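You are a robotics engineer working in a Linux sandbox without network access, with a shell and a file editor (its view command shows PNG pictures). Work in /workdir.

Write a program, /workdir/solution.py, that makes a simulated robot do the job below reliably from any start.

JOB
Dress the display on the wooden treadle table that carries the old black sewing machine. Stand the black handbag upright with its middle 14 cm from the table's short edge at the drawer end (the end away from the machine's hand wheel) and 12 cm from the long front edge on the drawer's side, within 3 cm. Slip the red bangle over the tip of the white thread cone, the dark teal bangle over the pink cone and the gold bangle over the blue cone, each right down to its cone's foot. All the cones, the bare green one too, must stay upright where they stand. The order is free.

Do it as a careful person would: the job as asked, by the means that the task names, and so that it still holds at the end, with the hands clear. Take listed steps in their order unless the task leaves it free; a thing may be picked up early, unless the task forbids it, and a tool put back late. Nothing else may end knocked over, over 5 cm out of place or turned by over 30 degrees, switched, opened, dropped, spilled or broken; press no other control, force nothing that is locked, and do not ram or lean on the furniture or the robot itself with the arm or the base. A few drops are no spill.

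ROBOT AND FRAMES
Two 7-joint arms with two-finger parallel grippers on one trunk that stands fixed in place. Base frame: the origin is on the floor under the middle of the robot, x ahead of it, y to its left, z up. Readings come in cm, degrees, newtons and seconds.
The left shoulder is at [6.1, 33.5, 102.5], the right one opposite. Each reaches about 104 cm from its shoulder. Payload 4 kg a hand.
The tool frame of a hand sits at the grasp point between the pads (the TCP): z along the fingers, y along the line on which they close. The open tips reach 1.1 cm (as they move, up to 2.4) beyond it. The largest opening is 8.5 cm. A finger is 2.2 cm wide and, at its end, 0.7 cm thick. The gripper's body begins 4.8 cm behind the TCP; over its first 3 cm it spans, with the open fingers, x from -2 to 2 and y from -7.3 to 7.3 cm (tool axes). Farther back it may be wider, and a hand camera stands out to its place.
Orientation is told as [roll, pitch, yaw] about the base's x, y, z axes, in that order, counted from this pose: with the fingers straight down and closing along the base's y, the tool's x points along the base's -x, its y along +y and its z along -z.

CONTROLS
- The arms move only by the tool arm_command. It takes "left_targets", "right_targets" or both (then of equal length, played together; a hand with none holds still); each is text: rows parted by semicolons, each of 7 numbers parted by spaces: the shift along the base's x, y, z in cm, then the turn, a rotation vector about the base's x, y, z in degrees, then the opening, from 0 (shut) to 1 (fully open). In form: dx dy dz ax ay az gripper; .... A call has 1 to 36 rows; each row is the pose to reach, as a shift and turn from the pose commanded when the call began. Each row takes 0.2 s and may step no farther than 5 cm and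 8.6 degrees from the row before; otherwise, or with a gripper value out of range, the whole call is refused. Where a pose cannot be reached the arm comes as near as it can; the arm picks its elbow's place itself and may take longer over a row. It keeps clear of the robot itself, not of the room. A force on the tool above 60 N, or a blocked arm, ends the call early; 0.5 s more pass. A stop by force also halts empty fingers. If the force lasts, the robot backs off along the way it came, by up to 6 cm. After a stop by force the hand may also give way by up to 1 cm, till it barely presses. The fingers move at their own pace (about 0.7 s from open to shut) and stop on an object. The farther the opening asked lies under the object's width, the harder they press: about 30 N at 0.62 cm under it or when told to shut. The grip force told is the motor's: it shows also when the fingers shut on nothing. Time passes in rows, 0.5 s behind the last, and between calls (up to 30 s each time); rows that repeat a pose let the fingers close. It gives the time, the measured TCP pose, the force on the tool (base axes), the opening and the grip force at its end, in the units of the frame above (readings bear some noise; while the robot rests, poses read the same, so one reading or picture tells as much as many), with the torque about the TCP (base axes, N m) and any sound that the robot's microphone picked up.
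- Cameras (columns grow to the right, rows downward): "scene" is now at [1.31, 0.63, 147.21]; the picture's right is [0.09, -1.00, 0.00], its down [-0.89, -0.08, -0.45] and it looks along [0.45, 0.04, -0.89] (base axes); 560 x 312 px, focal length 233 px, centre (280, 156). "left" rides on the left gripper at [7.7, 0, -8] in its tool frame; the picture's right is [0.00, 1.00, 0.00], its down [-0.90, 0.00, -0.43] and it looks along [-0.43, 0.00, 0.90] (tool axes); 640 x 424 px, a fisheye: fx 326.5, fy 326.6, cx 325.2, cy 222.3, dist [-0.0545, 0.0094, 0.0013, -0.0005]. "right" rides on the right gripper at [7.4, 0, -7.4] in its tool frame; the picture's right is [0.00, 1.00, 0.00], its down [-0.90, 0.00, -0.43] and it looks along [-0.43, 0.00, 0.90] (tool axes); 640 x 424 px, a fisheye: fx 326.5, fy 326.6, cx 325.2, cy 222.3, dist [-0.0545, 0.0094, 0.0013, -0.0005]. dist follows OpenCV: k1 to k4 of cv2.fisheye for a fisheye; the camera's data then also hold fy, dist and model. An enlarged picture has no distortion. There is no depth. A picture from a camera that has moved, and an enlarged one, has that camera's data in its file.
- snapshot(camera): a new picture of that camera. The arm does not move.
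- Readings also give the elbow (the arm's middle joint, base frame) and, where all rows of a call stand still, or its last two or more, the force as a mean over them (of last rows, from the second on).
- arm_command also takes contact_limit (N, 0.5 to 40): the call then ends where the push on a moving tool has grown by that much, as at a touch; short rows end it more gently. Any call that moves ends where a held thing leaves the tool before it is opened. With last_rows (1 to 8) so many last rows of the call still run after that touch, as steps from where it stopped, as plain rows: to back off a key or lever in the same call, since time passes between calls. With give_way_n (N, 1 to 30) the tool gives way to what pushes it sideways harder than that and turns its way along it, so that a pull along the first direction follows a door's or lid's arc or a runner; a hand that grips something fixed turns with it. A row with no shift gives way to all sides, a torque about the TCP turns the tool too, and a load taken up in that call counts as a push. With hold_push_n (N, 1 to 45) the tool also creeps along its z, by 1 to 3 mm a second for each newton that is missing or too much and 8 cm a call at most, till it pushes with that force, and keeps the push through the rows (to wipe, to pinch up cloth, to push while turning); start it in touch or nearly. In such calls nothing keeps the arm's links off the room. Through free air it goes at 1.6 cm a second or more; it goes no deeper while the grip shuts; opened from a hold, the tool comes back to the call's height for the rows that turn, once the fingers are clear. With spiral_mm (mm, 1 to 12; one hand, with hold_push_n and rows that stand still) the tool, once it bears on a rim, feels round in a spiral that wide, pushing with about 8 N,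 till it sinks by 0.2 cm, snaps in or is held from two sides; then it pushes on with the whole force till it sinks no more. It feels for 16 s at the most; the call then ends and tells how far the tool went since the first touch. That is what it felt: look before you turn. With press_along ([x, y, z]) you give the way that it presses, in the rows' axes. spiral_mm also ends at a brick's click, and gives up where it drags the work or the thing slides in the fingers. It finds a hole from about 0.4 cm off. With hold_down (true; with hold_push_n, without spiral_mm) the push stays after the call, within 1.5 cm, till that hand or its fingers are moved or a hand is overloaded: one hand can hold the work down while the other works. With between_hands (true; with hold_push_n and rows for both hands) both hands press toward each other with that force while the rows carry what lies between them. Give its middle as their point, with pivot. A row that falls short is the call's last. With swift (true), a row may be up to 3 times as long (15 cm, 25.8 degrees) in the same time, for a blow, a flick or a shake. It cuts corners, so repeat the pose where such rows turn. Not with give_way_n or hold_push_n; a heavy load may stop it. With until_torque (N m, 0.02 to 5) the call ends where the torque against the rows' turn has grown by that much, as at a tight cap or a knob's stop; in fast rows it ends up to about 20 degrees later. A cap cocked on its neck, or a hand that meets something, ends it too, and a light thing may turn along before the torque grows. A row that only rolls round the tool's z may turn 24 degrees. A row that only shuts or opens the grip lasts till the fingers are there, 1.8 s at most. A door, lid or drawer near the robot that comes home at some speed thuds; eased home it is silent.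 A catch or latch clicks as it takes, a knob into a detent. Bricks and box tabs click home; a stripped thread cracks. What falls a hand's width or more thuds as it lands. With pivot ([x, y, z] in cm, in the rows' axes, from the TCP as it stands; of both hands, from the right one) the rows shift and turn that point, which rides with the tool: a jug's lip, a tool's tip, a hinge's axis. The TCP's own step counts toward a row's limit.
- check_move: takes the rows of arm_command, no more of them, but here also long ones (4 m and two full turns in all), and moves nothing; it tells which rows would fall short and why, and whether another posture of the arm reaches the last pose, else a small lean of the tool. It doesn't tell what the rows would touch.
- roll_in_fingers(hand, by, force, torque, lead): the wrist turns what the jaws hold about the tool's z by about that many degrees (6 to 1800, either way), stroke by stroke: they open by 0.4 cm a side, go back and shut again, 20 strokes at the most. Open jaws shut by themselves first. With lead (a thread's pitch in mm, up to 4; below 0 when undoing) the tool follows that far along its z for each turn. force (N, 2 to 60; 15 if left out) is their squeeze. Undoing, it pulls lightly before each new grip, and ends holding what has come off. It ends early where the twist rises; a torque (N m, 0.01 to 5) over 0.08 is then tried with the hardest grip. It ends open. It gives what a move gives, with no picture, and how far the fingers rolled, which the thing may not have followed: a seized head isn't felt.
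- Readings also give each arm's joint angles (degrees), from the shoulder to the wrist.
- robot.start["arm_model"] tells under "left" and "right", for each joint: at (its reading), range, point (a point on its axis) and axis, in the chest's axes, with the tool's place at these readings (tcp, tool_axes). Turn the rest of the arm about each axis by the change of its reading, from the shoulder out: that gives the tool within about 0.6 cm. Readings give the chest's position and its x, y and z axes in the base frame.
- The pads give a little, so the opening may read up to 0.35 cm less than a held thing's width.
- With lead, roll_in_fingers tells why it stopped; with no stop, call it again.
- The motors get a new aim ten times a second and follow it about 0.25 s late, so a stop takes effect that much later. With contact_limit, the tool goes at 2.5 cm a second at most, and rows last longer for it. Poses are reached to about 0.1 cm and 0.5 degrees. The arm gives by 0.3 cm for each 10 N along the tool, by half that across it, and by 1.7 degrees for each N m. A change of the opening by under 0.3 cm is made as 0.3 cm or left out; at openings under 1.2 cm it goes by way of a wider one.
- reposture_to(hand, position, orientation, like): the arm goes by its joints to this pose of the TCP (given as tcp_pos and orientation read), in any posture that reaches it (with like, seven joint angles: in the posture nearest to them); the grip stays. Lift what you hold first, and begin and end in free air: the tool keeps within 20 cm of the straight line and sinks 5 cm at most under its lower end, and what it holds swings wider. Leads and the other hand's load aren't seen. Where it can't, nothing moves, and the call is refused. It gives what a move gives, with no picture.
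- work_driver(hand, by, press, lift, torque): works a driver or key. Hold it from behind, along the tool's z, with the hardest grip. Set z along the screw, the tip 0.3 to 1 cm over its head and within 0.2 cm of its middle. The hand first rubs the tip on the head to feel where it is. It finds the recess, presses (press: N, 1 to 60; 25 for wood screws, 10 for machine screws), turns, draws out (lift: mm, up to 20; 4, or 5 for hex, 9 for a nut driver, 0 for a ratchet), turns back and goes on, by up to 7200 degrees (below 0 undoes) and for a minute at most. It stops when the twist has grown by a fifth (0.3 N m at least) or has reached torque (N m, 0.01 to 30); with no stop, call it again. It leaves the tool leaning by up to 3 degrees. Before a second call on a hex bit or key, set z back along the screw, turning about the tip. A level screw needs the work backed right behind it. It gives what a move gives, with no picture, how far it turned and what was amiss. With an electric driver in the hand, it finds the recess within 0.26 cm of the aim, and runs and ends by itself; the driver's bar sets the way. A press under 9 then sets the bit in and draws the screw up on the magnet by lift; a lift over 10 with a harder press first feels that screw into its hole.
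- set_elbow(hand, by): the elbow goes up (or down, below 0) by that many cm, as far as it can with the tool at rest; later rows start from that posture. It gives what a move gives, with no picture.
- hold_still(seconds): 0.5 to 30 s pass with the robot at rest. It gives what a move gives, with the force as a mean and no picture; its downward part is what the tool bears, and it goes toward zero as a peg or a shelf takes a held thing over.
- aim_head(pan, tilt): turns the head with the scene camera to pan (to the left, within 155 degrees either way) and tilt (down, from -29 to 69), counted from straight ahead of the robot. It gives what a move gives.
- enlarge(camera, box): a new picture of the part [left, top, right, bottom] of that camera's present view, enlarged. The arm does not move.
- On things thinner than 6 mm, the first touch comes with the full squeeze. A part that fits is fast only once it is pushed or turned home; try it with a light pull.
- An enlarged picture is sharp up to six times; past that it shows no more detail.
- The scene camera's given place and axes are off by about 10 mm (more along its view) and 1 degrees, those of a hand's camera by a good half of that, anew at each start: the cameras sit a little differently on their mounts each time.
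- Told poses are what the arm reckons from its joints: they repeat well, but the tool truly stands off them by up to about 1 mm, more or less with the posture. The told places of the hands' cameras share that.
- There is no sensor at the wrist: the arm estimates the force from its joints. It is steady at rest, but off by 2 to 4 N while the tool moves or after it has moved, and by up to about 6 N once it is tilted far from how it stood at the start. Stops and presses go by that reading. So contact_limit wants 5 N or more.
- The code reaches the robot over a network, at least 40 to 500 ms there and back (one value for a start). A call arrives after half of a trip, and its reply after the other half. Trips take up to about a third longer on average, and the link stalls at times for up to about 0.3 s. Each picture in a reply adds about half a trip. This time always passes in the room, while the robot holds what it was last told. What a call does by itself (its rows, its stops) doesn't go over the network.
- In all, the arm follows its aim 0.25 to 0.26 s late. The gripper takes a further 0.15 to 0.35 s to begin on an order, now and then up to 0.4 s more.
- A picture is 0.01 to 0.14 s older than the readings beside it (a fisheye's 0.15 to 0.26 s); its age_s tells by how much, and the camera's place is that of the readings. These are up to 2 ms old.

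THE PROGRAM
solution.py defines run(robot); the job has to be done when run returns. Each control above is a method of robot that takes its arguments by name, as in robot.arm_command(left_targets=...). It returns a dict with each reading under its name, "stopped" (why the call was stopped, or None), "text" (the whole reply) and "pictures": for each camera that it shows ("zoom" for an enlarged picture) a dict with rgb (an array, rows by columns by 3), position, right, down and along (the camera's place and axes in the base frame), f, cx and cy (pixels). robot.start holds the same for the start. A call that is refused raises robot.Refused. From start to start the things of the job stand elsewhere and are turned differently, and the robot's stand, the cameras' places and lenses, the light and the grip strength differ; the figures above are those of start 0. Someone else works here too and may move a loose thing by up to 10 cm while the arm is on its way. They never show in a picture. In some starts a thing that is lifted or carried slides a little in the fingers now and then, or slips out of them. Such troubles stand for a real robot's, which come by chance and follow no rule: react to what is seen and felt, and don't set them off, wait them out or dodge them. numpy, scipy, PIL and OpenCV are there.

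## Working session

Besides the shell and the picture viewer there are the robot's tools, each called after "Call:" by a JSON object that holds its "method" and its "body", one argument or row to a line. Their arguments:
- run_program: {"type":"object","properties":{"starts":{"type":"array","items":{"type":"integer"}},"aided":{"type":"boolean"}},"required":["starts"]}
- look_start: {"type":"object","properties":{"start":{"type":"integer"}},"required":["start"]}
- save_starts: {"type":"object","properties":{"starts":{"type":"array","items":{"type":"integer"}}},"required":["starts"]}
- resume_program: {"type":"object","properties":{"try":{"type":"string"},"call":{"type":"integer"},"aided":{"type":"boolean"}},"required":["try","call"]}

Start 0 reads:
time: 0.0
left_tcp_pos: [44.89, 9.84, 109.76]
left_orientation: [0.0, 0.0, 0.0]
left_wrist_force: [0.0, 0.0, 0.0]
left_ft_torque: [0.0, 0.0, 0.0]
left_gripper_width: 8.53
left_grasp_force: 0.0
left_joint angles: [14.7, 21.1, -24.6, 72.8, 8.6, 87.8, 141.9]
left_elbow: [20.59, 29.8, 141.8]
right_tcp_pos: [44.87, -30.73, 111.02]
right_orientation: [0.0, -0.1, -0.1]
right_wrist_force: [0.0, 0.0, 0.0]
right_ft_torque: [0.0, 0.0, 0.0]
right_gripper_width: 8.53
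right_grasp_force: 0.1
right_joint angles: [-47.0, 32.6, -88.2, 81.6, 32.8, 96.0, 142.9]
right_elbow: [20.2, -49.99, 138.29]
chest position: [0.01, -0.0, 102.47]
chest axes: [[1.0, -0.0002, 0.0], [0.0002, 1.0, 0.0], [0.0, 0.0, 1.0]]
head pan, tilt: [5.2, 63.4]
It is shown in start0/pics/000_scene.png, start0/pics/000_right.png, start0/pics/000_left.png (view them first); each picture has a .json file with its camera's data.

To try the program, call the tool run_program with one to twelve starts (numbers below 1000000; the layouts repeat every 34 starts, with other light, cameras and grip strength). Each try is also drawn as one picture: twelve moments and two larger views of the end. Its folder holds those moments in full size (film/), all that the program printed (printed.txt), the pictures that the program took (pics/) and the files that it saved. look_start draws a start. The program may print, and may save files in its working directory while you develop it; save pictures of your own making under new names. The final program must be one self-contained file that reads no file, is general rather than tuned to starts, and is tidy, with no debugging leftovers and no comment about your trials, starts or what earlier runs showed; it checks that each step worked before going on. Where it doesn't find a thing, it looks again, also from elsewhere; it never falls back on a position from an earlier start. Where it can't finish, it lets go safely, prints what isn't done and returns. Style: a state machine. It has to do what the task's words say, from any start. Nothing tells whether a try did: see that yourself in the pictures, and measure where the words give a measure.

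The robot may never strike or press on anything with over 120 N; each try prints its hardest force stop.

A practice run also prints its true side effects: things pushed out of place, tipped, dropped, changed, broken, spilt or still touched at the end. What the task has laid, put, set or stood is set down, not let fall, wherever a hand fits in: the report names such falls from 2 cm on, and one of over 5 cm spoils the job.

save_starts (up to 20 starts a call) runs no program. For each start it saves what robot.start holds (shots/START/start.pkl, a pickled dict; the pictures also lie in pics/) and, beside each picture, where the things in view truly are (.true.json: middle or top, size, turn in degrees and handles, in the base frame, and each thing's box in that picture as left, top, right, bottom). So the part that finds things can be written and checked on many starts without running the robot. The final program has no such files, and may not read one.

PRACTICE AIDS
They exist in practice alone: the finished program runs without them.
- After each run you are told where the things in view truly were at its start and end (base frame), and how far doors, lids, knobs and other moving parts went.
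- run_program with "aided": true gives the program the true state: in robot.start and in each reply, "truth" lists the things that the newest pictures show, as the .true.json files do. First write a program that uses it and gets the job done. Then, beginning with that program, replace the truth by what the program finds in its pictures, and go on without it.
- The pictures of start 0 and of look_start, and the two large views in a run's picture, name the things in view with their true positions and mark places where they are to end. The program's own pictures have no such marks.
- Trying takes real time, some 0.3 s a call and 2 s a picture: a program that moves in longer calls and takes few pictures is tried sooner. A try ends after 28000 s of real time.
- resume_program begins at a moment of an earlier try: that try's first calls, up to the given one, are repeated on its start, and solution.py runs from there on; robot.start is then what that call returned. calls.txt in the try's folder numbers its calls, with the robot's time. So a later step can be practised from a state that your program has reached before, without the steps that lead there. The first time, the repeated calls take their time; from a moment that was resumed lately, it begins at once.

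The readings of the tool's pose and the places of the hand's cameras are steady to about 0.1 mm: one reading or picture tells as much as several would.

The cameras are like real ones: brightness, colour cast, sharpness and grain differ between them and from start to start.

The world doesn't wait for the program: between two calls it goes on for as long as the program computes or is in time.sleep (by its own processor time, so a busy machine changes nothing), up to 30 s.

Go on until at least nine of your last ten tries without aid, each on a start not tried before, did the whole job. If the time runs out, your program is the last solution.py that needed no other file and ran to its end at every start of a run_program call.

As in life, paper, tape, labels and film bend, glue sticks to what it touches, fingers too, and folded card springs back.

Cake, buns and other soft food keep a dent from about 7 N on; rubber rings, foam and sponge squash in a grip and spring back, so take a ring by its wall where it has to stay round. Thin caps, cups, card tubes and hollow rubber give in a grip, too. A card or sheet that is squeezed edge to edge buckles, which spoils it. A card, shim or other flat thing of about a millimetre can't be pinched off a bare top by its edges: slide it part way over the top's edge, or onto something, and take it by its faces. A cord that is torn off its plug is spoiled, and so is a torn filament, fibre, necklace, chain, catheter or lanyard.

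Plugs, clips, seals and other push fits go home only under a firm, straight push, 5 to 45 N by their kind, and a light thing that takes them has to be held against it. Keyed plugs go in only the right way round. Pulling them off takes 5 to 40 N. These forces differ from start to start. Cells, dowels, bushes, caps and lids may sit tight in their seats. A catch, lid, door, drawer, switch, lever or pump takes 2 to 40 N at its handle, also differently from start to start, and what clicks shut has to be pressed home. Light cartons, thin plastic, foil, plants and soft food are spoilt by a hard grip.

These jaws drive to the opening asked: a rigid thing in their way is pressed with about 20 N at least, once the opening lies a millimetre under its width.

```bash
cd /workdir; ls -laR . | head -50; for f in start0/pics/*.json; do echo $f; cat $f; echo; done; nproc; free -g; python3 -c "import numpy, scipy, cv2, PIL; print(numpy.__version__, scipy.__version__, cv2.__version__, PIL.__version__)"; python3 --version
```

```text
.:
total 16
drwxr-xr-x  4 agent agent 4096 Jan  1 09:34 .
drwxr-xr-x 22 root  root  4096 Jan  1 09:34 ..
drwxr-xr-x  2 agent agent 4096 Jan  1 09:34 pics
drwxr-xr-x  3 agent agent 4096 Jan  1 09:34 start0

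./pics:
total 8
drwxr-xr-x 2 agent agent 4096 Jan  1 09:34 .
drwxr-xr-x 4 agent agent 4096 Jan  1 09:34 ..

./start0:
total 12
drwxr-xr-x 3 agent agent 4096 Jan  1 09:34 .
drwxr-xr-x 4 agent agent 4096 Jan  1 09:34 ..
drwxr-xr-x 2 agent agent 4096 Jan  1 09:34 pics

./start0/pics:
total 1056
drwxr-xr-x 2 agent agent   4096 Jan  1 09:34 .
drwxr-xr-x 3 agent agent   4096 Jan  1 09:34 ..
-rw-r--r-- 1 agent agent    267 Jan  1  1970 000_left.json
-rw-r--r-- 1 agent agent 414446 Jan  1  1970 000_left.png
-rw-r--r-- 1 agent agent    273 Jan  1  1970 000_right.json
-rw-r--r-- 1 agent agent 371050 Jan  1  1970 000_right.png
-rw-r--r-- 1 agent agent    194 Jan  1  1970 000_scene.json
-rw-r--r-- 1 agent agent 269875 Jan  1  1970 000_scene.png
start0/pics/000_left.json
{"position": [37.3, 9.92, 117.75], "right": [0.0004, 1.0, -0.0004], "down": [0.9024, -0.0001, 0.431], "along": [0.431, -0.0006, -0.9024], "f": 326.5, "cx": 325.2, "cy": 222.3, "fy": 326.6, "dist": [-0.0545, 0.0094, 0.0013, -0.0005], "model": "fisheye", "age_s": 0.22}
start0/pics/000_right.json
{"position": [37.42, -30.65, 118.41], "right": [0.0015, 1.0, -0.0002], "down": [0.9017, -0.0013, 0.4324], "along": [0.4324, -0.0009, -0.9017], "f": 326.5, "cx": 325.2, "cy": 222.3, "fy": 326.6, "dist": [-0.0545, 0.0094, 0.0013, -0.0005], "model": "fisheye", "age_s": 0.213}
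start0/pics/000_scene.json
{"position": [1.31, 0.63, 147.21], "right": [0.0908, -0.9959, 0.0], "down": [-0.8902, -0.0811, -0.4483], "along": [0.4464, 0.0407, -0.8939], "f": 233.3, "cx": 280.0, "cy": 156.0, "age_s": 0.034}
2
               total        used        free      shared  buff/cache   available
Mem:               3           0           3           0           0           3
Swap:              0           0           0
2.3.5 1.16.1 4.12.0 12.3.0
Python 3.13.15
```

View /workdir/start0/pics/000_scene.png

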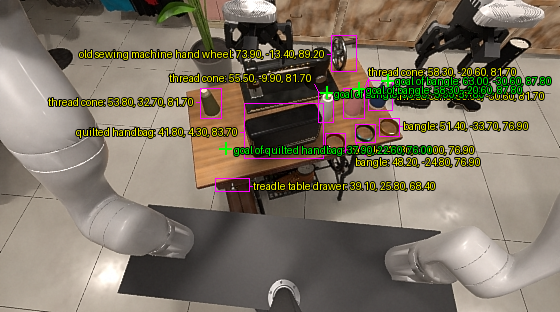

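View /workdir/start0/pics/000_left.png

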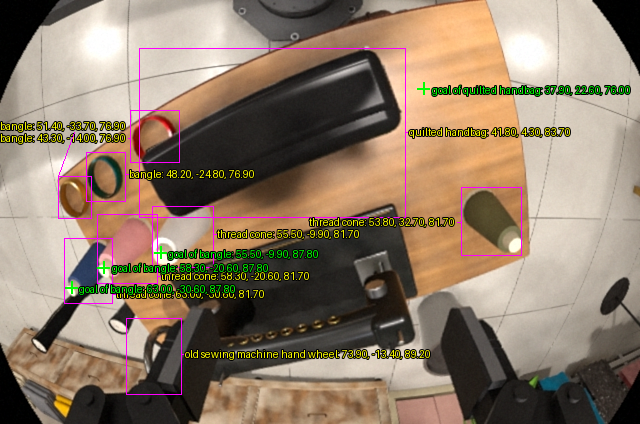

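View /workdir/start0/pics/000_right.png

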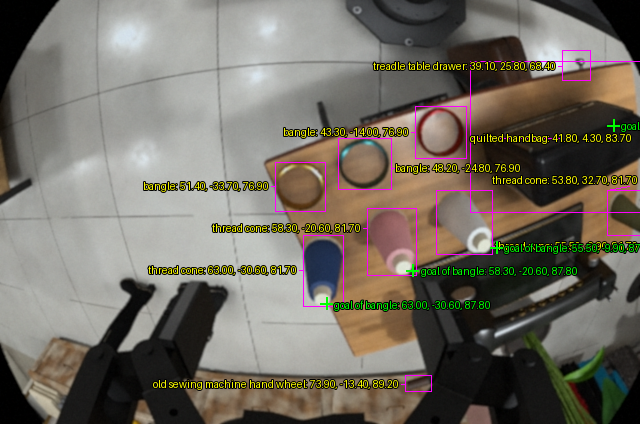

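Call:
{"method": "save_starts", "body": {
  "starts": [0,1,2,3,4,5,6,7,8,9,10,11,12,13,14,15,16,17,18,19]
}}

```text
shots/0: start.pkl, pics/000_scene.true.json, pics/000_right.true.json, pics/000_left.true.json
shots/1: start.pkl, pics/000_scene.true.json, pics/000_right.true.json, pics/000_left.true.json
shots/2: start.pkl, pics/000_scene.true.json, pics/000_right.true.json, pics/000_left.true.json
shots/3: start.pkl, pics/000_scene.true.json, pics/000_right.true.json, pics/000_left.true.json
shots/4: start.pkl, pics/000_scene.true.json, pics/000_right.true.json, pics/000_left.true.json
shots/5: start.pkl, pics/000_scene.true.json, pics/000_right.true.json, pics/000_left.true.json
shots/6: start.pkl, pics/000_scene.true.json, pics/000_right.true.json, pics/000_left.true.json
shots/7: start.pkl, pics/000_scene.true.json, pics/000_right.true.json, pics/000_left.true.json
shots/8: start.pkl, pics/000_scene.true.json, pics/000_right.true.json, pics/000_left.true.json
shots/9: start.pkl, pics/000_scene.true.json, pics/000_right.true.json, pics/000_left.true.json
shots/10: start.pkl, pics/000_scene.true.json, pics/000_right.true.json, pics/000_left.true.json
shots/11: start.pkl, pics/000_scene.true.json, pics/000_right.true.json, pics/000_left.true.json
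shots/12: start.pkl, pics/000_scene.true.json, pics/000_right.true.json, pics/000_left.true.json
shots/13: start.pkl, pics/000_scene.true.json, pics/000_right.true.json, pics/000_left.true.json
shots/14: start.pkl, pics/000_scene.true.json, pics/000_right.true.json, pics/000_left.true.json
shots/15: start.pkl, pics/000_scene.true.json, pics/000_right.true.json, pics/000_left.true.json
shots/16: start.pkl, pics/000_scene.true.json, pics/000_right.true.json, pics/000_left.true.json
shots/17: start.pkl, pics/000_scene.true.json, pics/000_right.true.json, pics/000_left.true.json
shots/18: start.pkl, pics/000_scene.true.json, pics/000_right.true.json, pics/000_left.true.json
shots/19: start.pkl, pics/000_scene.true.json, pics/000_right.true.json, pics/000_left.true.json
```

Call:
{"method": "look_start", "body": {
  "start": 1
}}

```text
time: 0.0
left_tcp_pos: [34.55, 14.87, 119.51]
left_orientation: [0.0, 0.0, -0.1]
left_wrist_force: [0.0, 0.0, 0.0]
left_ft_torque: [0.0, 0.0, 0.0]
left_gripper_width: 8.53
left_grasp_force: 0.1
left_joint angles: [23.0, 4.4, -10.4, 74.6, 0.8, 101.0, 147.0]
left_elbow: [9.11, 32.3, 144.4]
right_tcp_pos: [43.06, -16.07, 110.37]
right_orientation: [0.0, -0.1, 0.1]
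right_wrist_force: [0.0, 0.0, 0.0]
right_ft_torque: [0.0, 0.0, 0.0]
right_gripper_width: 8.53
right_grasp_force: 0.0
right_joint angles: [-6.6, 17.5, -43.4, 80.1, 12.0, 87.0, 143.9]
right_elbow: [18.02, -35.11, 142.81]
chest position: [0.0, 0.0, 102.48]
chest axes: [[1.0, -0.0002, 0.0], [0.0002, 1.0, 0.0], [0.0, 0.0, 1.0]]
head pan, tilt: [24.2, 59.7]
pictures: runs/002_start1/pics/000_scene.png, runs/002_start1/pics/000_right.png, runs/002_start1/pics/000_left.png
```

Call:
{"method": "save_starts", "body": {
  "starts": [20,21,22,23,24,25,26,27,28,29,30,31,32,33]
}}

```text
shots/20: start.pkl, pics/000_scene.true.json, pics/000_right.true.json, pics/000_left.true.json
shots/21: start.pkl, pics/000_scene.true.json, pics/000_right.true.json, pics/000_left.true.json
shots/22: start.pkl, pics/000_scene.true.json, pics/000_right.true.json, pics/000_left.true.json
shots/23: start.pkl, pics/000_scene.true.json, pics/000_right.true.json, pics/000_left.true.json
shots/24: start.pkl, pics/000_scene.true.json, pics/000_right.true.json, pics/000_left.true.json
shots/25: start.pkl, pics/000_scene.true.json, pics/000_right.true.json, pics/000_left.true.json
shots/26: start.pkl, pics/000_scene.true.json, pics/000_right.true.json, pics/000_left.true.json
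shots/27: start.pkl, pics/000_scene.true.json, pics/000_right.true.json, pics/000_left.true.json
shots/28: start.pkl, pics/000_scene.true.json, pics/000_right.true.json, pics/000_left.true.json
shots/29: start.pkl, pics/000_scene.true.json, pics/000_right.true.json, pics/000_left.true.json
shots/30: start.pkl, pics/000_scene.true.json, pics/000_right.true.json, pics/000_left.true.json
shots/31: start.pkl, pics/000_scene.true.json, pics/000_right.true.json, pics/000_left.true.json
shots/32: start.pkl, pics/000_scene.true.json, pics/000_right.true.json, pics/000_left.true.json
shots/33: start.pkl, pics/000_scene.true.json, pics/000_right.true.json, pics/000_left.true.json
```

```bash
cd /workdir; ls shots/0 shots/0/pics; cat shots/0/pics/000_scene.true.json; echo; python3 -c "
import pickle
d=pickle.load(open('shots/0/start.pkl','rb'))
for k,v in d.items():
    if k=='pictures':
        for c,p in v.items(): print(c,{a:(b if a!='rgb' else b.shape) for a,b in p.items()})
    else: print(k, repr(v))
"
```

```text
shots/0:
pics
start.pkl

shots/0/pics:
000_left.json
000_left.png
000_left.true.json
000_right.json
000_right.png
000_right.true.json
000_scene.json
000_scene.png
000_scene.true.json
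{"time_s": 0.0, "things": [{"name": "quilted handbag", "centre": [41.8, 4.3, 83.7], "size": [23.5, 7.0, 15.5], "yaw": -68.0, "tilt": 0, "foot_top_z": [76.0, 91.5], "box": [244, 103, 323, 158]}, {"name": "treadle table top", "top": [55.5, 3.5, 76.0], "size": [70.0, 38.0], "yaw": -70.0}, {"name": "bangle", "centre": [43.3, -14.0, 76.9], "size": [7.0, 7.0, 1.8], "yaw": 106.0, "tilt": 0, "foot_top_z": [76.0, 77.8], "box": [325, 133, 345, 152]}, {"name": "thread cone", "centre": [55.5, -9.9, 81.7], "size": [6.4, 6.4, 11.5], "yaw": -90.0, "tilt": 0, "foot_top_z": [76.0, 87.5], "box": [318, 92, 333, 122]}, {"name": "bangle", "centre": [48.2, -24.8, 76.9], "size": [7.0, 7.0, 1.8], "yaw": -90.0, "tilt": 0, "foot_top_z": [76.0, 77.8], "box": [355, 124, 375, 142]}, {"name": "thread cone", "centre": [58.3, -20.6, 81.7], "size": [6.4, 6.4, 11.5], "yaw": -90.0, "tilt": 0, "foot_top_z": [76.0, 87.5], "box": [343, 88, 364, 118]}, {"name": "bangle", "centre": [51.4, -33.7, 76.9], "size": [7.0, 7.0, 1.8], "yaw": -90.0, "tilt": 0, "foot_top_z": [76.0, 77.8], "box": [379, 118, 399, 136]}, {"name": "thread cone", "centre": [63.0, -30.6, 81.7], "size": [6.4, 6.4, 11.5], "yaw": -90.0, "tilt": 0, "foot_top_z": [76.0, 87.5], "box": [368, 80, 392, 110]}, {"name": "thread cone", "centre": [53.8, 32.7, 81.7], "size": [6.4, 6.4, 11.5], "yaw": -114.0, "tilt": 0, "foot_top_z": [76.0, 87.5], "box": [200, 88, 221, 118]}, {"name": "old sewing machine hand wheel", "centre": [73.9, -13.4, 89.2], "handles": [[75.0, -16.5, 93.0]], "moves": "turns", "axis": [0.34, -0.94, 0.0], "pivot": [73.8, -13.3, 89.0], "now": -0.0, "shut_open": [0.0, 360.0], "box": [331, 35, 356, 71]}, {"name": "treadle table drawer", "centre": [39.1, 25.8, 68.4], "handles": [[25.7, 20.9, 68.4]], "moves": "slides", "axis": [-0.94, -0.34,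 0.0], "now": 0.0, "shut_open": [0.0, 22.5], "box": [215, 178, 249, 191]}]}
stopped None
text 'time: 0.0\nleft_tcp_pos: [44.89, 9.84, 109.76]\nleft_orientation: [0.0, 0.0, 0.0]\nleft_wrist_force: [0.0, 0.0, 0.0]\nleft_ft_torque: [0.0, 0.0, 0.0]\nleft_gripper_width: 8.53\nleft_grasp_force: 0.0\nleft_joint angles: [14.7, 21.1, -24.6, 72.8, 8.6, 87.8, 141.9]\nleft_elbow: [20.59, 29.8, 141.8]\nright_tcp_pos: [44.87, -30.73, 111.02]\nright_orientation: [0.0, -0.1, -0.1]\nright_wrist_force: [0.0, 0.0, 0.0]\nright_ft_torque: [0.0, 0.0, 0.0]\nright_gripper_width: 8.53\nright_grasp_force: 0.1\nright_joint angles: [-47.0, 32.6, -88.2, 81.6, 32.8, 96.0, 142.9]\nright_elbow: [20.2, -49.99, 138.29]\nchest position: [0.01, -0.0, 102.47]\nchest axes: [[1.0, -0.0002, 0.0], [0.0002, 1.0, 0.0], [0.0, 0.0, 1.0]]\nhead pan, tilt: [5.2, 63.4]'
time 0.0
left_tcp_pos [44.89, 9.84, 109.76]
left_orientation [0.0, 0.0, 0.0]
left_wrist_force [0.0, 0.0, 0.0]
left_ft_torque [0.0, 0.0, 0.0]
left_gripper_width 8.53
left_grasp_force 0.0
left_joint angles [14.7, 21.1, -24.6, 72.8, 8.6, 87.8, 141.9]
left_elbow [20.59, 29.8, 141.8]
right_tcp_pos [44.87, -30.73, 111.02]
right_orientation [0.0, -0.1, -0.1]
right_wrist_force [0.0, 0.0, 0.0]
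right_ft_torque [0.0, 0.0, 0.0]
right_gripper_width 8.53
right_grasp_force 0.1
right_joint angles [-47.0, 32.6, -88.2, 81.6, 32.8, 96.0, 142.9]
right_elbow [20.2, -49.99, 138.29]
chest position [0.01, -0.0, 102.47]
chest axes [[1.0, -0.0002, 0.0], [0.0002, 1.0, 0.0], [0.0, 0.0, 1.0]]
head pan, tilt [5.2, 63.4]
scene {'position': array([  1.31,   0.63, 147.21]), 'right': array([ 0.0908, -0.9959,  0.    ]), 'down': array([-0.8902, -0.0811, -0.4483]), 'along': array([ 0.4464,  0.0407, -0.8939]), 'f': 233.3, 'cx': 280.0, 'cy': 156.0, 'age_s': 0.034, 'rgb': (312, 560, 3)}
right {'position': array([ 37.42, -30.65, 118.41]), 'right': array([ 1.5e-03,  1.0e+00, -2.0e-04]), 'down': array([ 0.9017, -0.0013,  0.4324]), 'along': array([ 4.324e-01, -9.000e-04, -9.017e-01]), 'f': 326.5, 'cx': 325.2, 'cy': 222.3, 'fy': 326.6, 'dist': array([-0.0545,  0.0094,  0.0013, -0.0005]), 'model': 'fisheye', 'age_s': 0.213, 'rgb': (424, 640, 3)}
left {'position': array([ 37.3 ,   9.92, 117.75]), 'right': array([ 4.e-04,  1.e+00, -4.e-04]), 'down': array([ 9.024e-01, -1.000e-04,  4.310e-01]), 'along': array([ 4.310e-01, -6.000e-04, -9.024e-01]), 'f': 326.5, 'cx': 325.2, 'cy': 222.3, 'fy': 326.6, 'dist': array([-0.0545,  0.0094,  0.0013, -0.0005]), 'model': 'fisheye', 'age_s': 0.22, 'rgb': (424, 640, 3)}
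arm_model {'left': {'at': [14.72, 21.15, -24.56, 72.84, 8.63, 87.81, 141.88], 'range': [[-175.0, 175.0], [-126.0, 126.0], [-175.0, 175.0], [2.0, 145.0], [-175.0, 175.0], [-117.0, 117.0], [-175.0, 175.0]], 'point': [[6.0, 33.0, -12.84], [6.14, 33.52, 0.0], [13.64, 32.21, 19.62], [20.59, 29.78, 39.34], [36.59, 16.42, 38.63], [44.9, 9.87, 38.23], [44.89, 9.85, 21.48]], 'axis': [[0.0, 0.0, -1.0], [0.2542, 0.9672, 0.0], [0.3489, -0.0917, 0.9326], [0.6061, 0.7811, -0.15], [0.7859, -0.6172, -0.0384], [0.6177, 0.7864, 0.0], [-0.0002, 0.0001, -1.0]], 'slides': [False, False, False, False, False, False, False], 'tcp': [44.89, 9.85, 7.28], 'tool_axes': [[-1.0, 0.0004, 0.0002], [0.0004, 1.0, 0.0001], [-0.0002, 0.0001, -1.0]]}, 'right': {'at': [-46.99, 32.61, -88.24, 81.64, 32.82, 96.02, 142.91], 'range': [[-175.0, 175.0], [-126.0, 126.0], [-175.0, 175.0], [2.0, 145.0], [-175.0, 175.0], [-117.0, 117.0], [-175.0, 175.0]], 'point': [[6.0, -33.0, -12.84], [5.61, -33.37, 0.0], [12.87, -42.09, 17.72], [20.25, -49.98, 35.79], [36.45, -37.1, 38.34], [44.85, -30.74, 39.47], [44.86, -30.72, 22.72]], 'axis': [[0.0, 0.0, 1.0], [0.7313, 0.6821, 0.0], [-0.3675, 0.394, -0.8424], [-0.5519, 0.6367, 0.5386], [-0.7941, -0.5985, -0.1062], [-0.6018, 0.7986, -0.0005], [-0.0013, -0.0004, 1.0]], 'slides': [False, False, False, False, False, False, False], 'tcp': [44.88, -30.72, 8.52], 'tool_axes': [[-1.0, 0.0015, -0.0013], [0.0015, 1.0, 0.0004], [0.0013, 0.0004, -1.0]]}}
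```

```bash
cd /workdir; cat > lib.py <<'E'
import pickle, json, numpy as np
def load(s):
    return pickle.load(open(f'/workdir/shots/{s}/start.pkl','rb'))
def truth(s):
    T={}
    out=[]
    for c in ['scene','left','right']:
        for t in json.load(open(f'/workdir/shots/{s}/pics/000_{c}.true.json'))['things']:
            k=(t['name'],tuple(t.get('centre',t.get('top'))))
            if k not in T: T[k]=t; out.append(t)
    return out
E
python3 -c "
from lib import *
for s in range(34):
    T=truth(s); d=load(s)
    tb=[t for t in T if t['name']=='treadle table top'][0]
    a=np.radians(tb['yaw']); ex=np.array([np.cos(a),np.sin(a)]); ey=np.array([-ex[1],ex[0]]); c=np.array(tb['top'][:2])
    def loc(t): 
        p=np.array(t['centre'][:2])-c; return (round(p@ex,1).item(),round(p@ey,1).item())
    print(s,'table',tb['top'],tb['size'],tb['yaw'],'head',d['head pan, tilt'],'L',d['left_tcp_pos'],'R',d['right_tcp_pos'])
    for n in ['quilted handbag','bangle','thread cone','old sewing machine hand wheel','treadle table drawer']:
        print('    ',n,[(loc(t),t.get('size'),round(t['yaw']-tb['yaw']) if n[0]=='q' else '') if n[0]=='q' else loc(t) for t in T if t['name']==n], set(tuple(t.get('size',[])) for t in T if t['name']==n))
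    print('    other',set(t['name'] for t in T)-{'quilted handbag','bangle','thread cone','old sewing machine hand wheel','treadle table drawer','treadle table top'})
"
```

```text
0 table [55.5, 3.5, 76.0] [70.0, 38.0] -70.0 head [5.2, 63.4] L [44.89, 9.84, 109.76] R [44.87, -30.73, 111.02]
     quilted handbag [((-5.4, -12.6), [23.5, 7.0, 15.5], 2)] {(23.5, 7.0, 15.5)}
     bangle [(12.3, -17.4), (24.1, -16.5), (33.6, -16.6)] {(7.0, 7.0, 1.8)}
     thread cone [(12.6, -4.6), (23.6, -5.6), (34.6, -4.6), (-28.0, 8.4)] {(6.4, 6.4, 11.5)}
     old sewing machine hand wheel [(22.2, 11.5)] {()}
     treadle table drawer [(-26.6, -7.8)] {()}
    other set()
1 table [65.5, 13.5, 76.0] [70.0, 38.0] -70.0 head [24.2, 59.7] L [34.55, 14.87, 119.51] R [43.06, -16.07, 110.37]
     quilted handbag [((-6.7, -13.5), [23.5, 7.0, 15.5], 2)] {(23.5, 7.0, 15.5)}
     bangle [(12.3, -18.1), (21.7, -18.0), (31.2, -18.1)] {(7.0, 7.0, 1.8)}
     thread cone [(10.2, -6.1), (21.4, -7.8), (32.9, -5.5), (-31.9, -11.1)] {(6.4, 6.4, 11.5)}
     old sewing machine hand wheel [] set()
     treadle table drawer [] set()
    other set()
2 table [60.5, 3.5, 76.0] [70.0, 38.0] -70.0 head [7.3, 63.6] L [45.47, 6.85, 111.08] R [34.85, -29.99, 119.56]
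     quilted handbag [((-4.8, -12.0), [23.5, 7.0, 15.5], 2)] {(23.5, 7.0, 15.5)}
     bangle [(14.2, -16.5), (23.7, -16.4), (33.3, -16.5)] {(7.0, 7.0, 1.8)}
     thread cone [(12.2, -4.4), (23.2, -5.5), (32.9, -5.4), (-21.0, -3.6)] {(6.4, 6.4, 11.5)}
     old sewing machine hand wheel [(22.2, 11.5)] {()}
     treadle table drawer [] set()
    other set()
3 table [65.5, 13.5, 76.0] [70.0, 38.0] -70.0 head [4.9, 49.5] L [42.72, 17.03, 111.58] R [40.37, -22.0, 114.4]
     quilted handbag [((-6.5, -12.9), [23.5, 7.0, 15.5], 2)] {(23.5, 7.0, 15.5)}
     bangle [(12.5, -17.3), (22.0, -17.4), (32.6, -16.8)] {(7.0, 7.0, 1.8)}
     thread cone [(10.5, -5.3), (21.5, -6.3), (32.5, -5.3), (-22.8, 3.6)] {(6.4, 6.4, 11.5)}
     old sewing machine hand wheel [] set()
     treadle table drawer [] set()
    other set()
4 table [55.5, 13.5, 76.0] [70.0, 38.0] -70.0 head [12.2, 64.1] L [42.26, 18.11, 110.63] R [33.95, -16.12, 118.75]
     quilted handbag [((-7.1, -10.4), [23.5, 7.0, 15.5], 2)] {(23.5, 7.0, 15.5)}
     bangle [(12.5, -15.9), (24.0, -16.5), (33.6, -16.6)] {(7.0, 7.0, 1.8)}
     thread cone [(12.5, -4.5), (22.3, -3.4), (34.5, -4.6), (-24.2, -0.1)] {(6.4, 6.4, 11.5)}
     old sewing machine hand wheel [(22.2, 11.5)] {()}
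     treadle table drawer [] set()
    other set()
5 table [60.5, 13.5, 76.0] [70.0, 38.0] -70.0 head [20.3, 64.9] L [41.89, 18.88, 113.9] R [41.86, -18.96, 113.66]
     quilted handbag [((-4.2, -11.5), [23.5, 7.0, 15.5], 2)] {(23.5, 7.0, 15.5)}
     bangle [(14.3, -16.5), (23.8, -16.4), (33.4, -16.5)] {(7.0, 7.0, 1.8)}
     thread cone [(12.3, -4.5), (21.9, -4.9), (33.1, -6.0), (-31.3, 5.5)] {(6.4, 6.4, 11.5)}
     old sewing machine hand wheel [] set()
     treadle table drawer [] set()
    other set()
6 table [55.5, 8.5, 76.0] [70.0, 38.0] -70.0 head [18.4, 66.1] L [35.75, 11.87, 115.84] R [37.36, -26.86, 119.34]
     quilted handbag [((-6.6, -13.1), [23.5, 7.0, 15.5], 2)] {(23.5, 7.0, 15.5)}
     bangle [(12.4, -17.6), (21.9, -17.6), (33.0, -16.7)] {(7.0, 7.0, 1.8)}
     thread cone [(9.7, -4.2), (23.0, -5.1), (32.4, -5.6), (-30.6, -16.0)] {(6.4, 6.4, 11.5)}
     old sewing machine hand wheel [] set()
     treadle table drawer [] set()
    other set()
7 table [60.5, 13.5, 76.0] [70.0, 38.0] -70.0 head [-1.8, 53.0] L [42.53, 17.5, 110.17] R [34.78, -14.35, 119.34]
     quilted handbag [((-8.2, -11.9), [23.5, 7.0, 15.5], 2)] {(23.5, 7.0, 15.5)}
     bangle [(10.0, -11.7), (20.4, -15.1), (33.4, -16.8)] {(7.0, 7.0, 1.8)}
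     thread cone [(2.6, -1.5), (22.3, -4.3), (32.6, -1.9), (-33.1, -10.5)] {(6.4, 6.4, 11.5)}
     old sewing machine hand wheel [] set()
     treadle table drawer [] set()
    other set()
8 table [60.5, 8.5, 76.0] [70.0, 38.0] -70.0 head [19.6, 55.1] L [45.2, 8.66, 111.83] R [41.21, -20.43, 113.31]
     quilted handbag [((-8.0, -13.4), [23.5, 7.0, 15.5], 2)] {(23.5, 7.0, 15.5)}
     bangle [(13.7, -14.2), (23.1, -14.2), (33.5, -17.5)] {(7.0, 7.0, 1.8)}
     thread cone [(12.3, -1.0), (22.6, -1.2), (33.7, -2.2), (-25.9, 1.6)] {(6.4, 6.4, 11.5)}
     old sewing machine hand wheel [(22.2, 11.5)] {()}
     treadle table drawer [] set()
    other set()
9 table [60.5, 3.5, 76.0] [70.0, 38.0] -70.0 head [11.1, 51.8] L [37.21, 5.28, 117.04] R [43.49, -32.57, 112.02]
     quilted handbag [((-7.7, -12.5), [23.5, 7.0, 15.5], 2)] {(23.5, 7.0, 15.5)}
     bangle [(11.7, -15.5), (21.2, -15.5), (30.1, -17.0)] {(7.0, 7.0, 1.8)}
     thread cone [(12.6, -3.9), (23.3, -4.7), (32.4, -6.2), (-28.9, 7.8)] {(6.4, 6.4, 11.5)}
     old sewing machine hand wheel [] set()
     treadle table drawer [] set()
    other set()Traceback (most recent call last):
  File "<string>", line 5, in <module>
    tb=[t for t in T if t['name']=='treadle table top'][0]
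       ~~~~~~~~~~~~~~~~~~~~~~~~~~~~~~~~~~~~~~~~~~~~~~~~^^^
IndexError: list index out of range
```

```bash
cd /workdir; mkdir -p my; python3 -c "
from lib import *
from PIL import Image
for k,(a,b) in enumerate([(0,12),(12,24),(24,34)]):
    im=Image.new('RGB',(560*3,312*4))
    for i,s in enumerate(range(a,b)):
        im.paste(Image.fromarray(load(s)['pictures']['scene']['rgb']),((i%3)*560,(i//3)*312))
    im.save(f'my/scene{k}.png')
"
```

```text
(no output)
```

View /workdir/my/scene0.png

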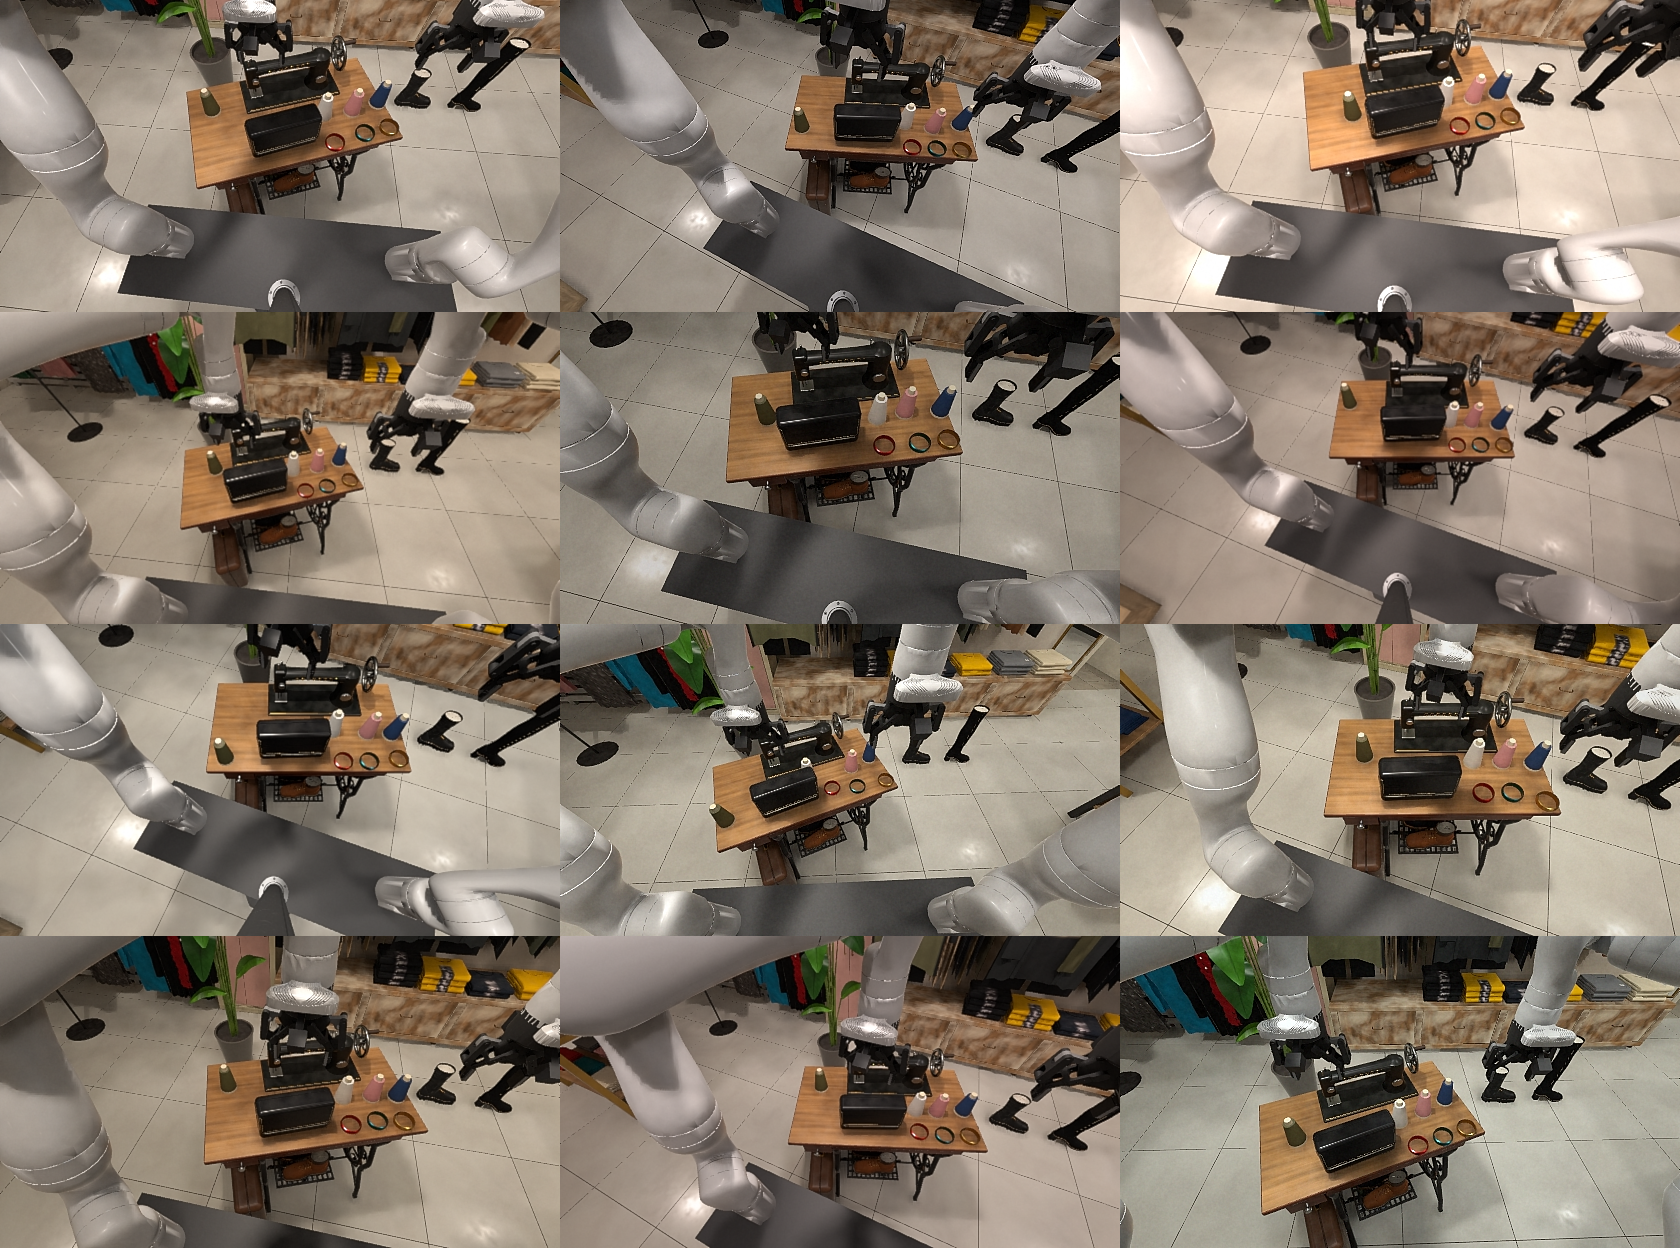

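```bash
cd /workdir; python3 -c "
from lib import *
for s in range(10,34):
    T=truth(s); d=load(s)
    tb=[t for t in T if t['name']=='treadle table top']
    if not tb:
        print(s,'no table',[(t['name'],t['centre']) for t in T]); continue
    tb=tb[0]
    a=np.radians(tb['yaw']); ex=np.array([np.cos(a),np.sin(a)]); ey=np.array([-ex[1],ex[0]]); c=np.array(tb['top'][:2])
    def loc(t): 
        p=np.array(t['centre'][:2])-c; return (round(p@ex,1).item(),round(p@ey,1).item())
    print(s,'table',tb['top'],tb['size'],tb['yaw'],'head',d['head pan, tilt'],'L',d['left_tcp_pos'],'R',d['right_tcp_pos'])
    print('    ',end='')
    for n in ['quilted handbag','bangle','thread cone']:
        print(n[-4:],[(loc(t),round(t['yaw']-tb['yaw'])) if n[0]=='q' else loc(t) for t in T if t['name']==n],end=' ')
    print(set(tuple(t.get('size',[])) for t in T)-{(),(70,38),(7,7,1.8),(6.4,6.4,11.5),(23.5,7,15.5)})
"
```

```text
10 no table [('quilted handbag', [47.6, 10.2, 83.7]), ('bangle', [51.1, -9.0, 76.9]), ('thread cone', [60.8, -5.7, 81.7]), ('bangle', [53.2, -18.1, 76.9]), ('thread cone', [63.3, -13.9, 81.7]), ('bangle', [56.4, -27.1, 76.9]), ('thread cone', [68.0, -23.9, 81.7]), ('thread cone', [57.7, 36.6, 81.7])]
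11 table [60.5, 8.5, 76.0] [70.0, 38.0] -70.0 head [-2.6, 46.6] L [43.56, 14.81, 113.93] R [46.06, -28.8, 109.96]
    dbag [((-6.7, -13.5), 2)] ngle [(12.3, -18.0), (21.8, -17.9), (31.2, -18.0)] cone [(10.3, -6.0), (20.3, -5.0), (30.7, -2.9), (-25.2, -0.4)] set()
12 no table [('quilted handbag', [47.4, 10.2, 83.7]), ('bangle', [49.9, -10.7, 76.9]), ('thread cone', [60.5, -4.7, 81.7]), ('bangle', [53.2, -19.6, 76.9]), ('thread cone', [63.3, -15.4, 81.7]), ('bangle', [56.4, -28.6, 76.9]), ('thread cone', [68.0, -25.4, 81.7]), ('thread cone', [58.2, 40.5, 81.7])]
13 table [60.5, 8.5, 76.0] [70.0, 38.0] -70.0 head [3.1, 52.3] L [43.39, 15.33, 112.01] R [40.03, -22.75, 114.11]
    dbag [((-7.4, -12.7), 2)] ngle [(14.5, -16.6), (24.0, -16.5), (33.5, -16.5)] cone [(12.4, -3.8), (22.2, -3.2), (33.4, -3.4), (-32.8, -14.7)] set()
14 table [65.5, 13.5, 76.0] [70.0, 38.0] -70.0 head [20.3, 58.9] L [34.89, 14.06, 118.72] R [39.32, -23.76, 116.08]
    dbag [((-3.7, -13.4), 2)] ngle [(14.4, -16.5), (23.9, -16.5), (33.5, -16.5)] cone [(12.4, -4.5), (21.9, -4.6), (31.7, -4.0), (-27.5, -16.5)] set()
15 table [55.5, 13.5, 76.0] [70.0, 38.0] -70.0 head [3.2, 55.3] L [41.82, 19.13, 111.7] R [40.46, -21.84, 113.43]
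    dbag [((-7.2, -12.4), 2)] ngle [(12.3, -17.9), (21.8, -17.8), (32.1, -16.1)] cone [(10.3, -5.9), (21.3, -6.9), (33.8, -5.2), (-24.0, 2.7)] set()
16 table [65.5, 8.5, 76.0] [70.0, 38.0] -70.0 head [18.4, 55.1] L [45.05, 9.17, 112.21] R [37.32, -26.94, 117.58]
    dbag [((-2.5, -13.4), 2)] ngle [(14.5, -16.6), (24.0, -16.5), (33.5, -16.5)] cone [(10.9, -2.0), (24.0, -2.5), (34.4, -4.5), (-27.6, 7.3)] set()
17 table [55.5, 8.5, 76.0] [70.0, 38.0] -70.0 head [18.4, 64.5] L [36.77, 7.96, 114.38] R [40.1, -22.42, 116.69]
    dbag [((-6.7, -13.5), 2)] ngle [(12.3, -18.0), (21.7, -18.0), (31.6, -17.5)] cone [(6.8, -3.9), (23.5, -4.6), (32.3, -6.0), (-22.0, 1.7)] set()
18 table [60.5, 8.5, 76.0] [70.0, 38.0] -70.0 head [16.1, 55.8] L [35.91, 11.13, 118.68] R [40.26, -22.25, 116.18]
    dbag [((-7.0, -12.7), 2)] ngle [(12.4, -16.9), (23.1, -14.2), (32.6, -14.1)] cone [(11.7, -2.1), (22.7, -3.2), (33.9, -3.8), (-18.7, 6.0)] set()
19 table [60.5, 13.5, 76.0] [70.0, 38.0] -70.0 head [18.0, 61.7] L [42.58, 17.35, 110.04] R [40.59, -21.6, 112.98]
    dbag [((-6.7, -13.4), 2)] ngle [(12.3, -17.9), (21.8, -17.9), (31.3, -17.9)] cone [(10.3, -5.9), (22.0, -7.9), (33.3, -6.4), (-31.7, 2.5)] set()
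20 table [60.5, 3.5, 76.0] [70.0, 38.0] -70.0 head [7.1, 51.0] L [36.56, 8.8, 117.31] R [36.9, -27.47, 117.65]
    dbag [((-6.5, -12.8), 2)] ngle [(12.4, -16.0), (22.8, -15.0), (32.3, -15.1)] cone [(13.0, -1.9), (24.0, -3.7), (33.4, -3.0), (-24.8, 7.8)] set()
21 table [60.5, 8.5, 76.0] [70.0, 38.0] -70.0 head [5.5, 55.6] L [44.46, 11.81, 111.72] R [39.77, -23.16, 110.57]
    dbag [((-4.4, -12.1), 2)] ngle [(14.6, -16.6), (24.1, -16.5), (33.6, -16.6)] cone [(12.6, -4.6), (22.8, -4.4), (32.6, -5.4), (-27.9, -3.0)] set()
22 no table [('quilted handbag', [52.6, 15.2, 83.7]), ('bangle', [54.9, -4.2, 76.9]), ('thread cone', [65.5, 1.8, 81.7]), ('bangle', [58.2, -13.1, 76.9]), ('thread cone', [69.4, -9.2, 81.7]), ('bangle', [61.4, -22.1, 76.9]), ('thread cone', [71.5, -19.4, 81.7]), ('thread cone', [42.8, 37.3, 81.7])]
23 table [55.5, 3.5, 76.0] [70.0, 38.0] -70.0 head [10.4, 52.9] L [45.52, 6.45, 113.38] R [36.2, -28.38, 118.78]
    dbag [((-6.7, -13.3), 2)] ngle [(12.3, -17.9), (21.8, -17.8), (31.3, -17.9)] cone [(12.2, -5.5), (21.3, -6.9), (33.2, -8.7), (-31.7, -11.4)] set()
24 table [60.5, 3.5, 76.0] [70.0, 38.0] -70.0 head [-9.2, 59.2] L [37.3, 4.85, 119.61] R [40.92, -35.79, 113.15]
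    dbag [((-6.0, -11.5), 2)] ngle [(14.0, -14.1), (22.5, -16.0), (32.1, -16.0)] cone [(11.0, -4.0), (22.0, -5.0), (33.7, -6.0), (-26.0, -0.1)] set()
25 table [55.5, 3.5, 76.0] [70.0, 38.0] -70.0 head [-7.8, 54.5] L [54.06, 5.57, 106.6] R [36.33, -28.27, 116.64]
    dbag [((-6.4, -12.6), 2)] ngle [(11.3, -16.0), (22.1, -17.1), (31.6, -17.0)] cone [(8.6, -3.6), (21.3, -3.6), (32.9, -3.9), (-29.4, -4.1)] set()
26 table [60.5, 13.5, 76.0] [70.0, 38.0] -70.0 head [25.2, 62.4] L [44.37, 12.13, 112.48] R [41.55, -19.73, 113.66]
    dbag [((-5.1, -13.1), 2)] ngle [(14.6, -16.6), (24.1, -16.5), (33.6, -16.6)] cone [(12.6, -4.6), (23.6, -5.6), (34.6, -4.6), (-25.8, 2.9)] set()
27 no table [('quilted handbag', [52.6, 11.1, 83.7]), ('bangle', [56.1, -6.4, 76.9]), ('thread cone', [65.5, -2.3, 81.7]), ('bangle', [58.2, -17.2, 76.9]), ('thread cone', [68.3, -13.0, 81.7]), ('bangle', [60.1, -28.1, 76.9]), ('thread cone', [70.5, -24.6, 81.7]), ('thread cone', [55.0, 31.6, 81.7])]
28 table [55.5, 8.5, 76.0] [70.0, 38.0] -70.0 head [7.3, 66.7] L [45.12, 8.61, 110.33] R [46.46, -28.2, 110.25]
    dbag [((-6.0, -11.5), 2)] ngle [(13.0, -16.0), (22.5, -16.0), (33.8, -15.5)] cone [(11.0, -4.0), (22.0, -5.0), (33.0, -4.0), (-22.4, 0.8)] set()
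29 table [60.5, 8.5, 76.0] [70.0, 38.0] -70.0 head [1.1, 47.2] L [36.97, 7.1, 114.89] R [37.52, -26.62, 118.77]
    dbag [((-7.6, -11.5), 2)] ngle [(13.0, -16.0), (22.5, -16.0), (32.1, -16.0)] cone [(11.0, -4.0), (22.0, -5.0), (33.7, -6.0), (-30.3, 2.7)] set()
30 table [55.5, 3.5, 76.0] [70.0, 38.0] -70.0 head [-2.5, 56.3] L [36.48, 9.15, 115.49] R [41.03, -35.69, 111.53]
    dbag [((-5.4, -9.9), 2)] ngle [(13.6, -14.4), (23.0, -14.5), (32.1, -13.7)] cone [(11.5, -2.5), (23.4, -1.1), (33.6, -2.4), (-26.3, 2.2)] set()
31 no table [('quilted handbag', [51.8, 14.2, 83.7]), ('bangle', [54.9, -4.2, 76.9]), ('thread cone', [65.5, 1.8, 81.7]), ('bangle', [58.2, -13.1, 76.9]), ('thread cone', [68.3, -8.9, 81.7]), ('bangle', [61.4, -22.0, 76.9]), ('thread cone', [71.4, -19.5, 81.7]), ('thread cone', [56.1, 38.2, 81.7])]
32 table [55.5, 8.5, 76.0] [70.0, 38.0] -70.0 head [-2.9, 49.9] L [36.51, 8.99, 113.67] R [44.68, -30.93, 109.96]
    dbag [((-6.7, -13.4), 2)] ngle [(12.3, -18.0), (21.8, -17.9), (31.2, -18.0)] cone [(10.3, -6.0), (22.2, -7.8), (33.6, -7.1), (-22.9, 3.0)] set()
33 table [60.5, 13.5, 76.0] [70.0, 38.0] -70.0 head [8.5, 61.0] L [41.98, 18.73, 115.29] R [46.51, -28.08, 109.39]
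    dbag [((-4.5, -10.7), 2)] ngle [(14.9, -11.9), (23.0, -14.5), (32.5, -14.5)] cone [(13.2, -1.1), (23.6, -0.9), (33.6, -2.5), (-21.9, -3.3)] set()
```

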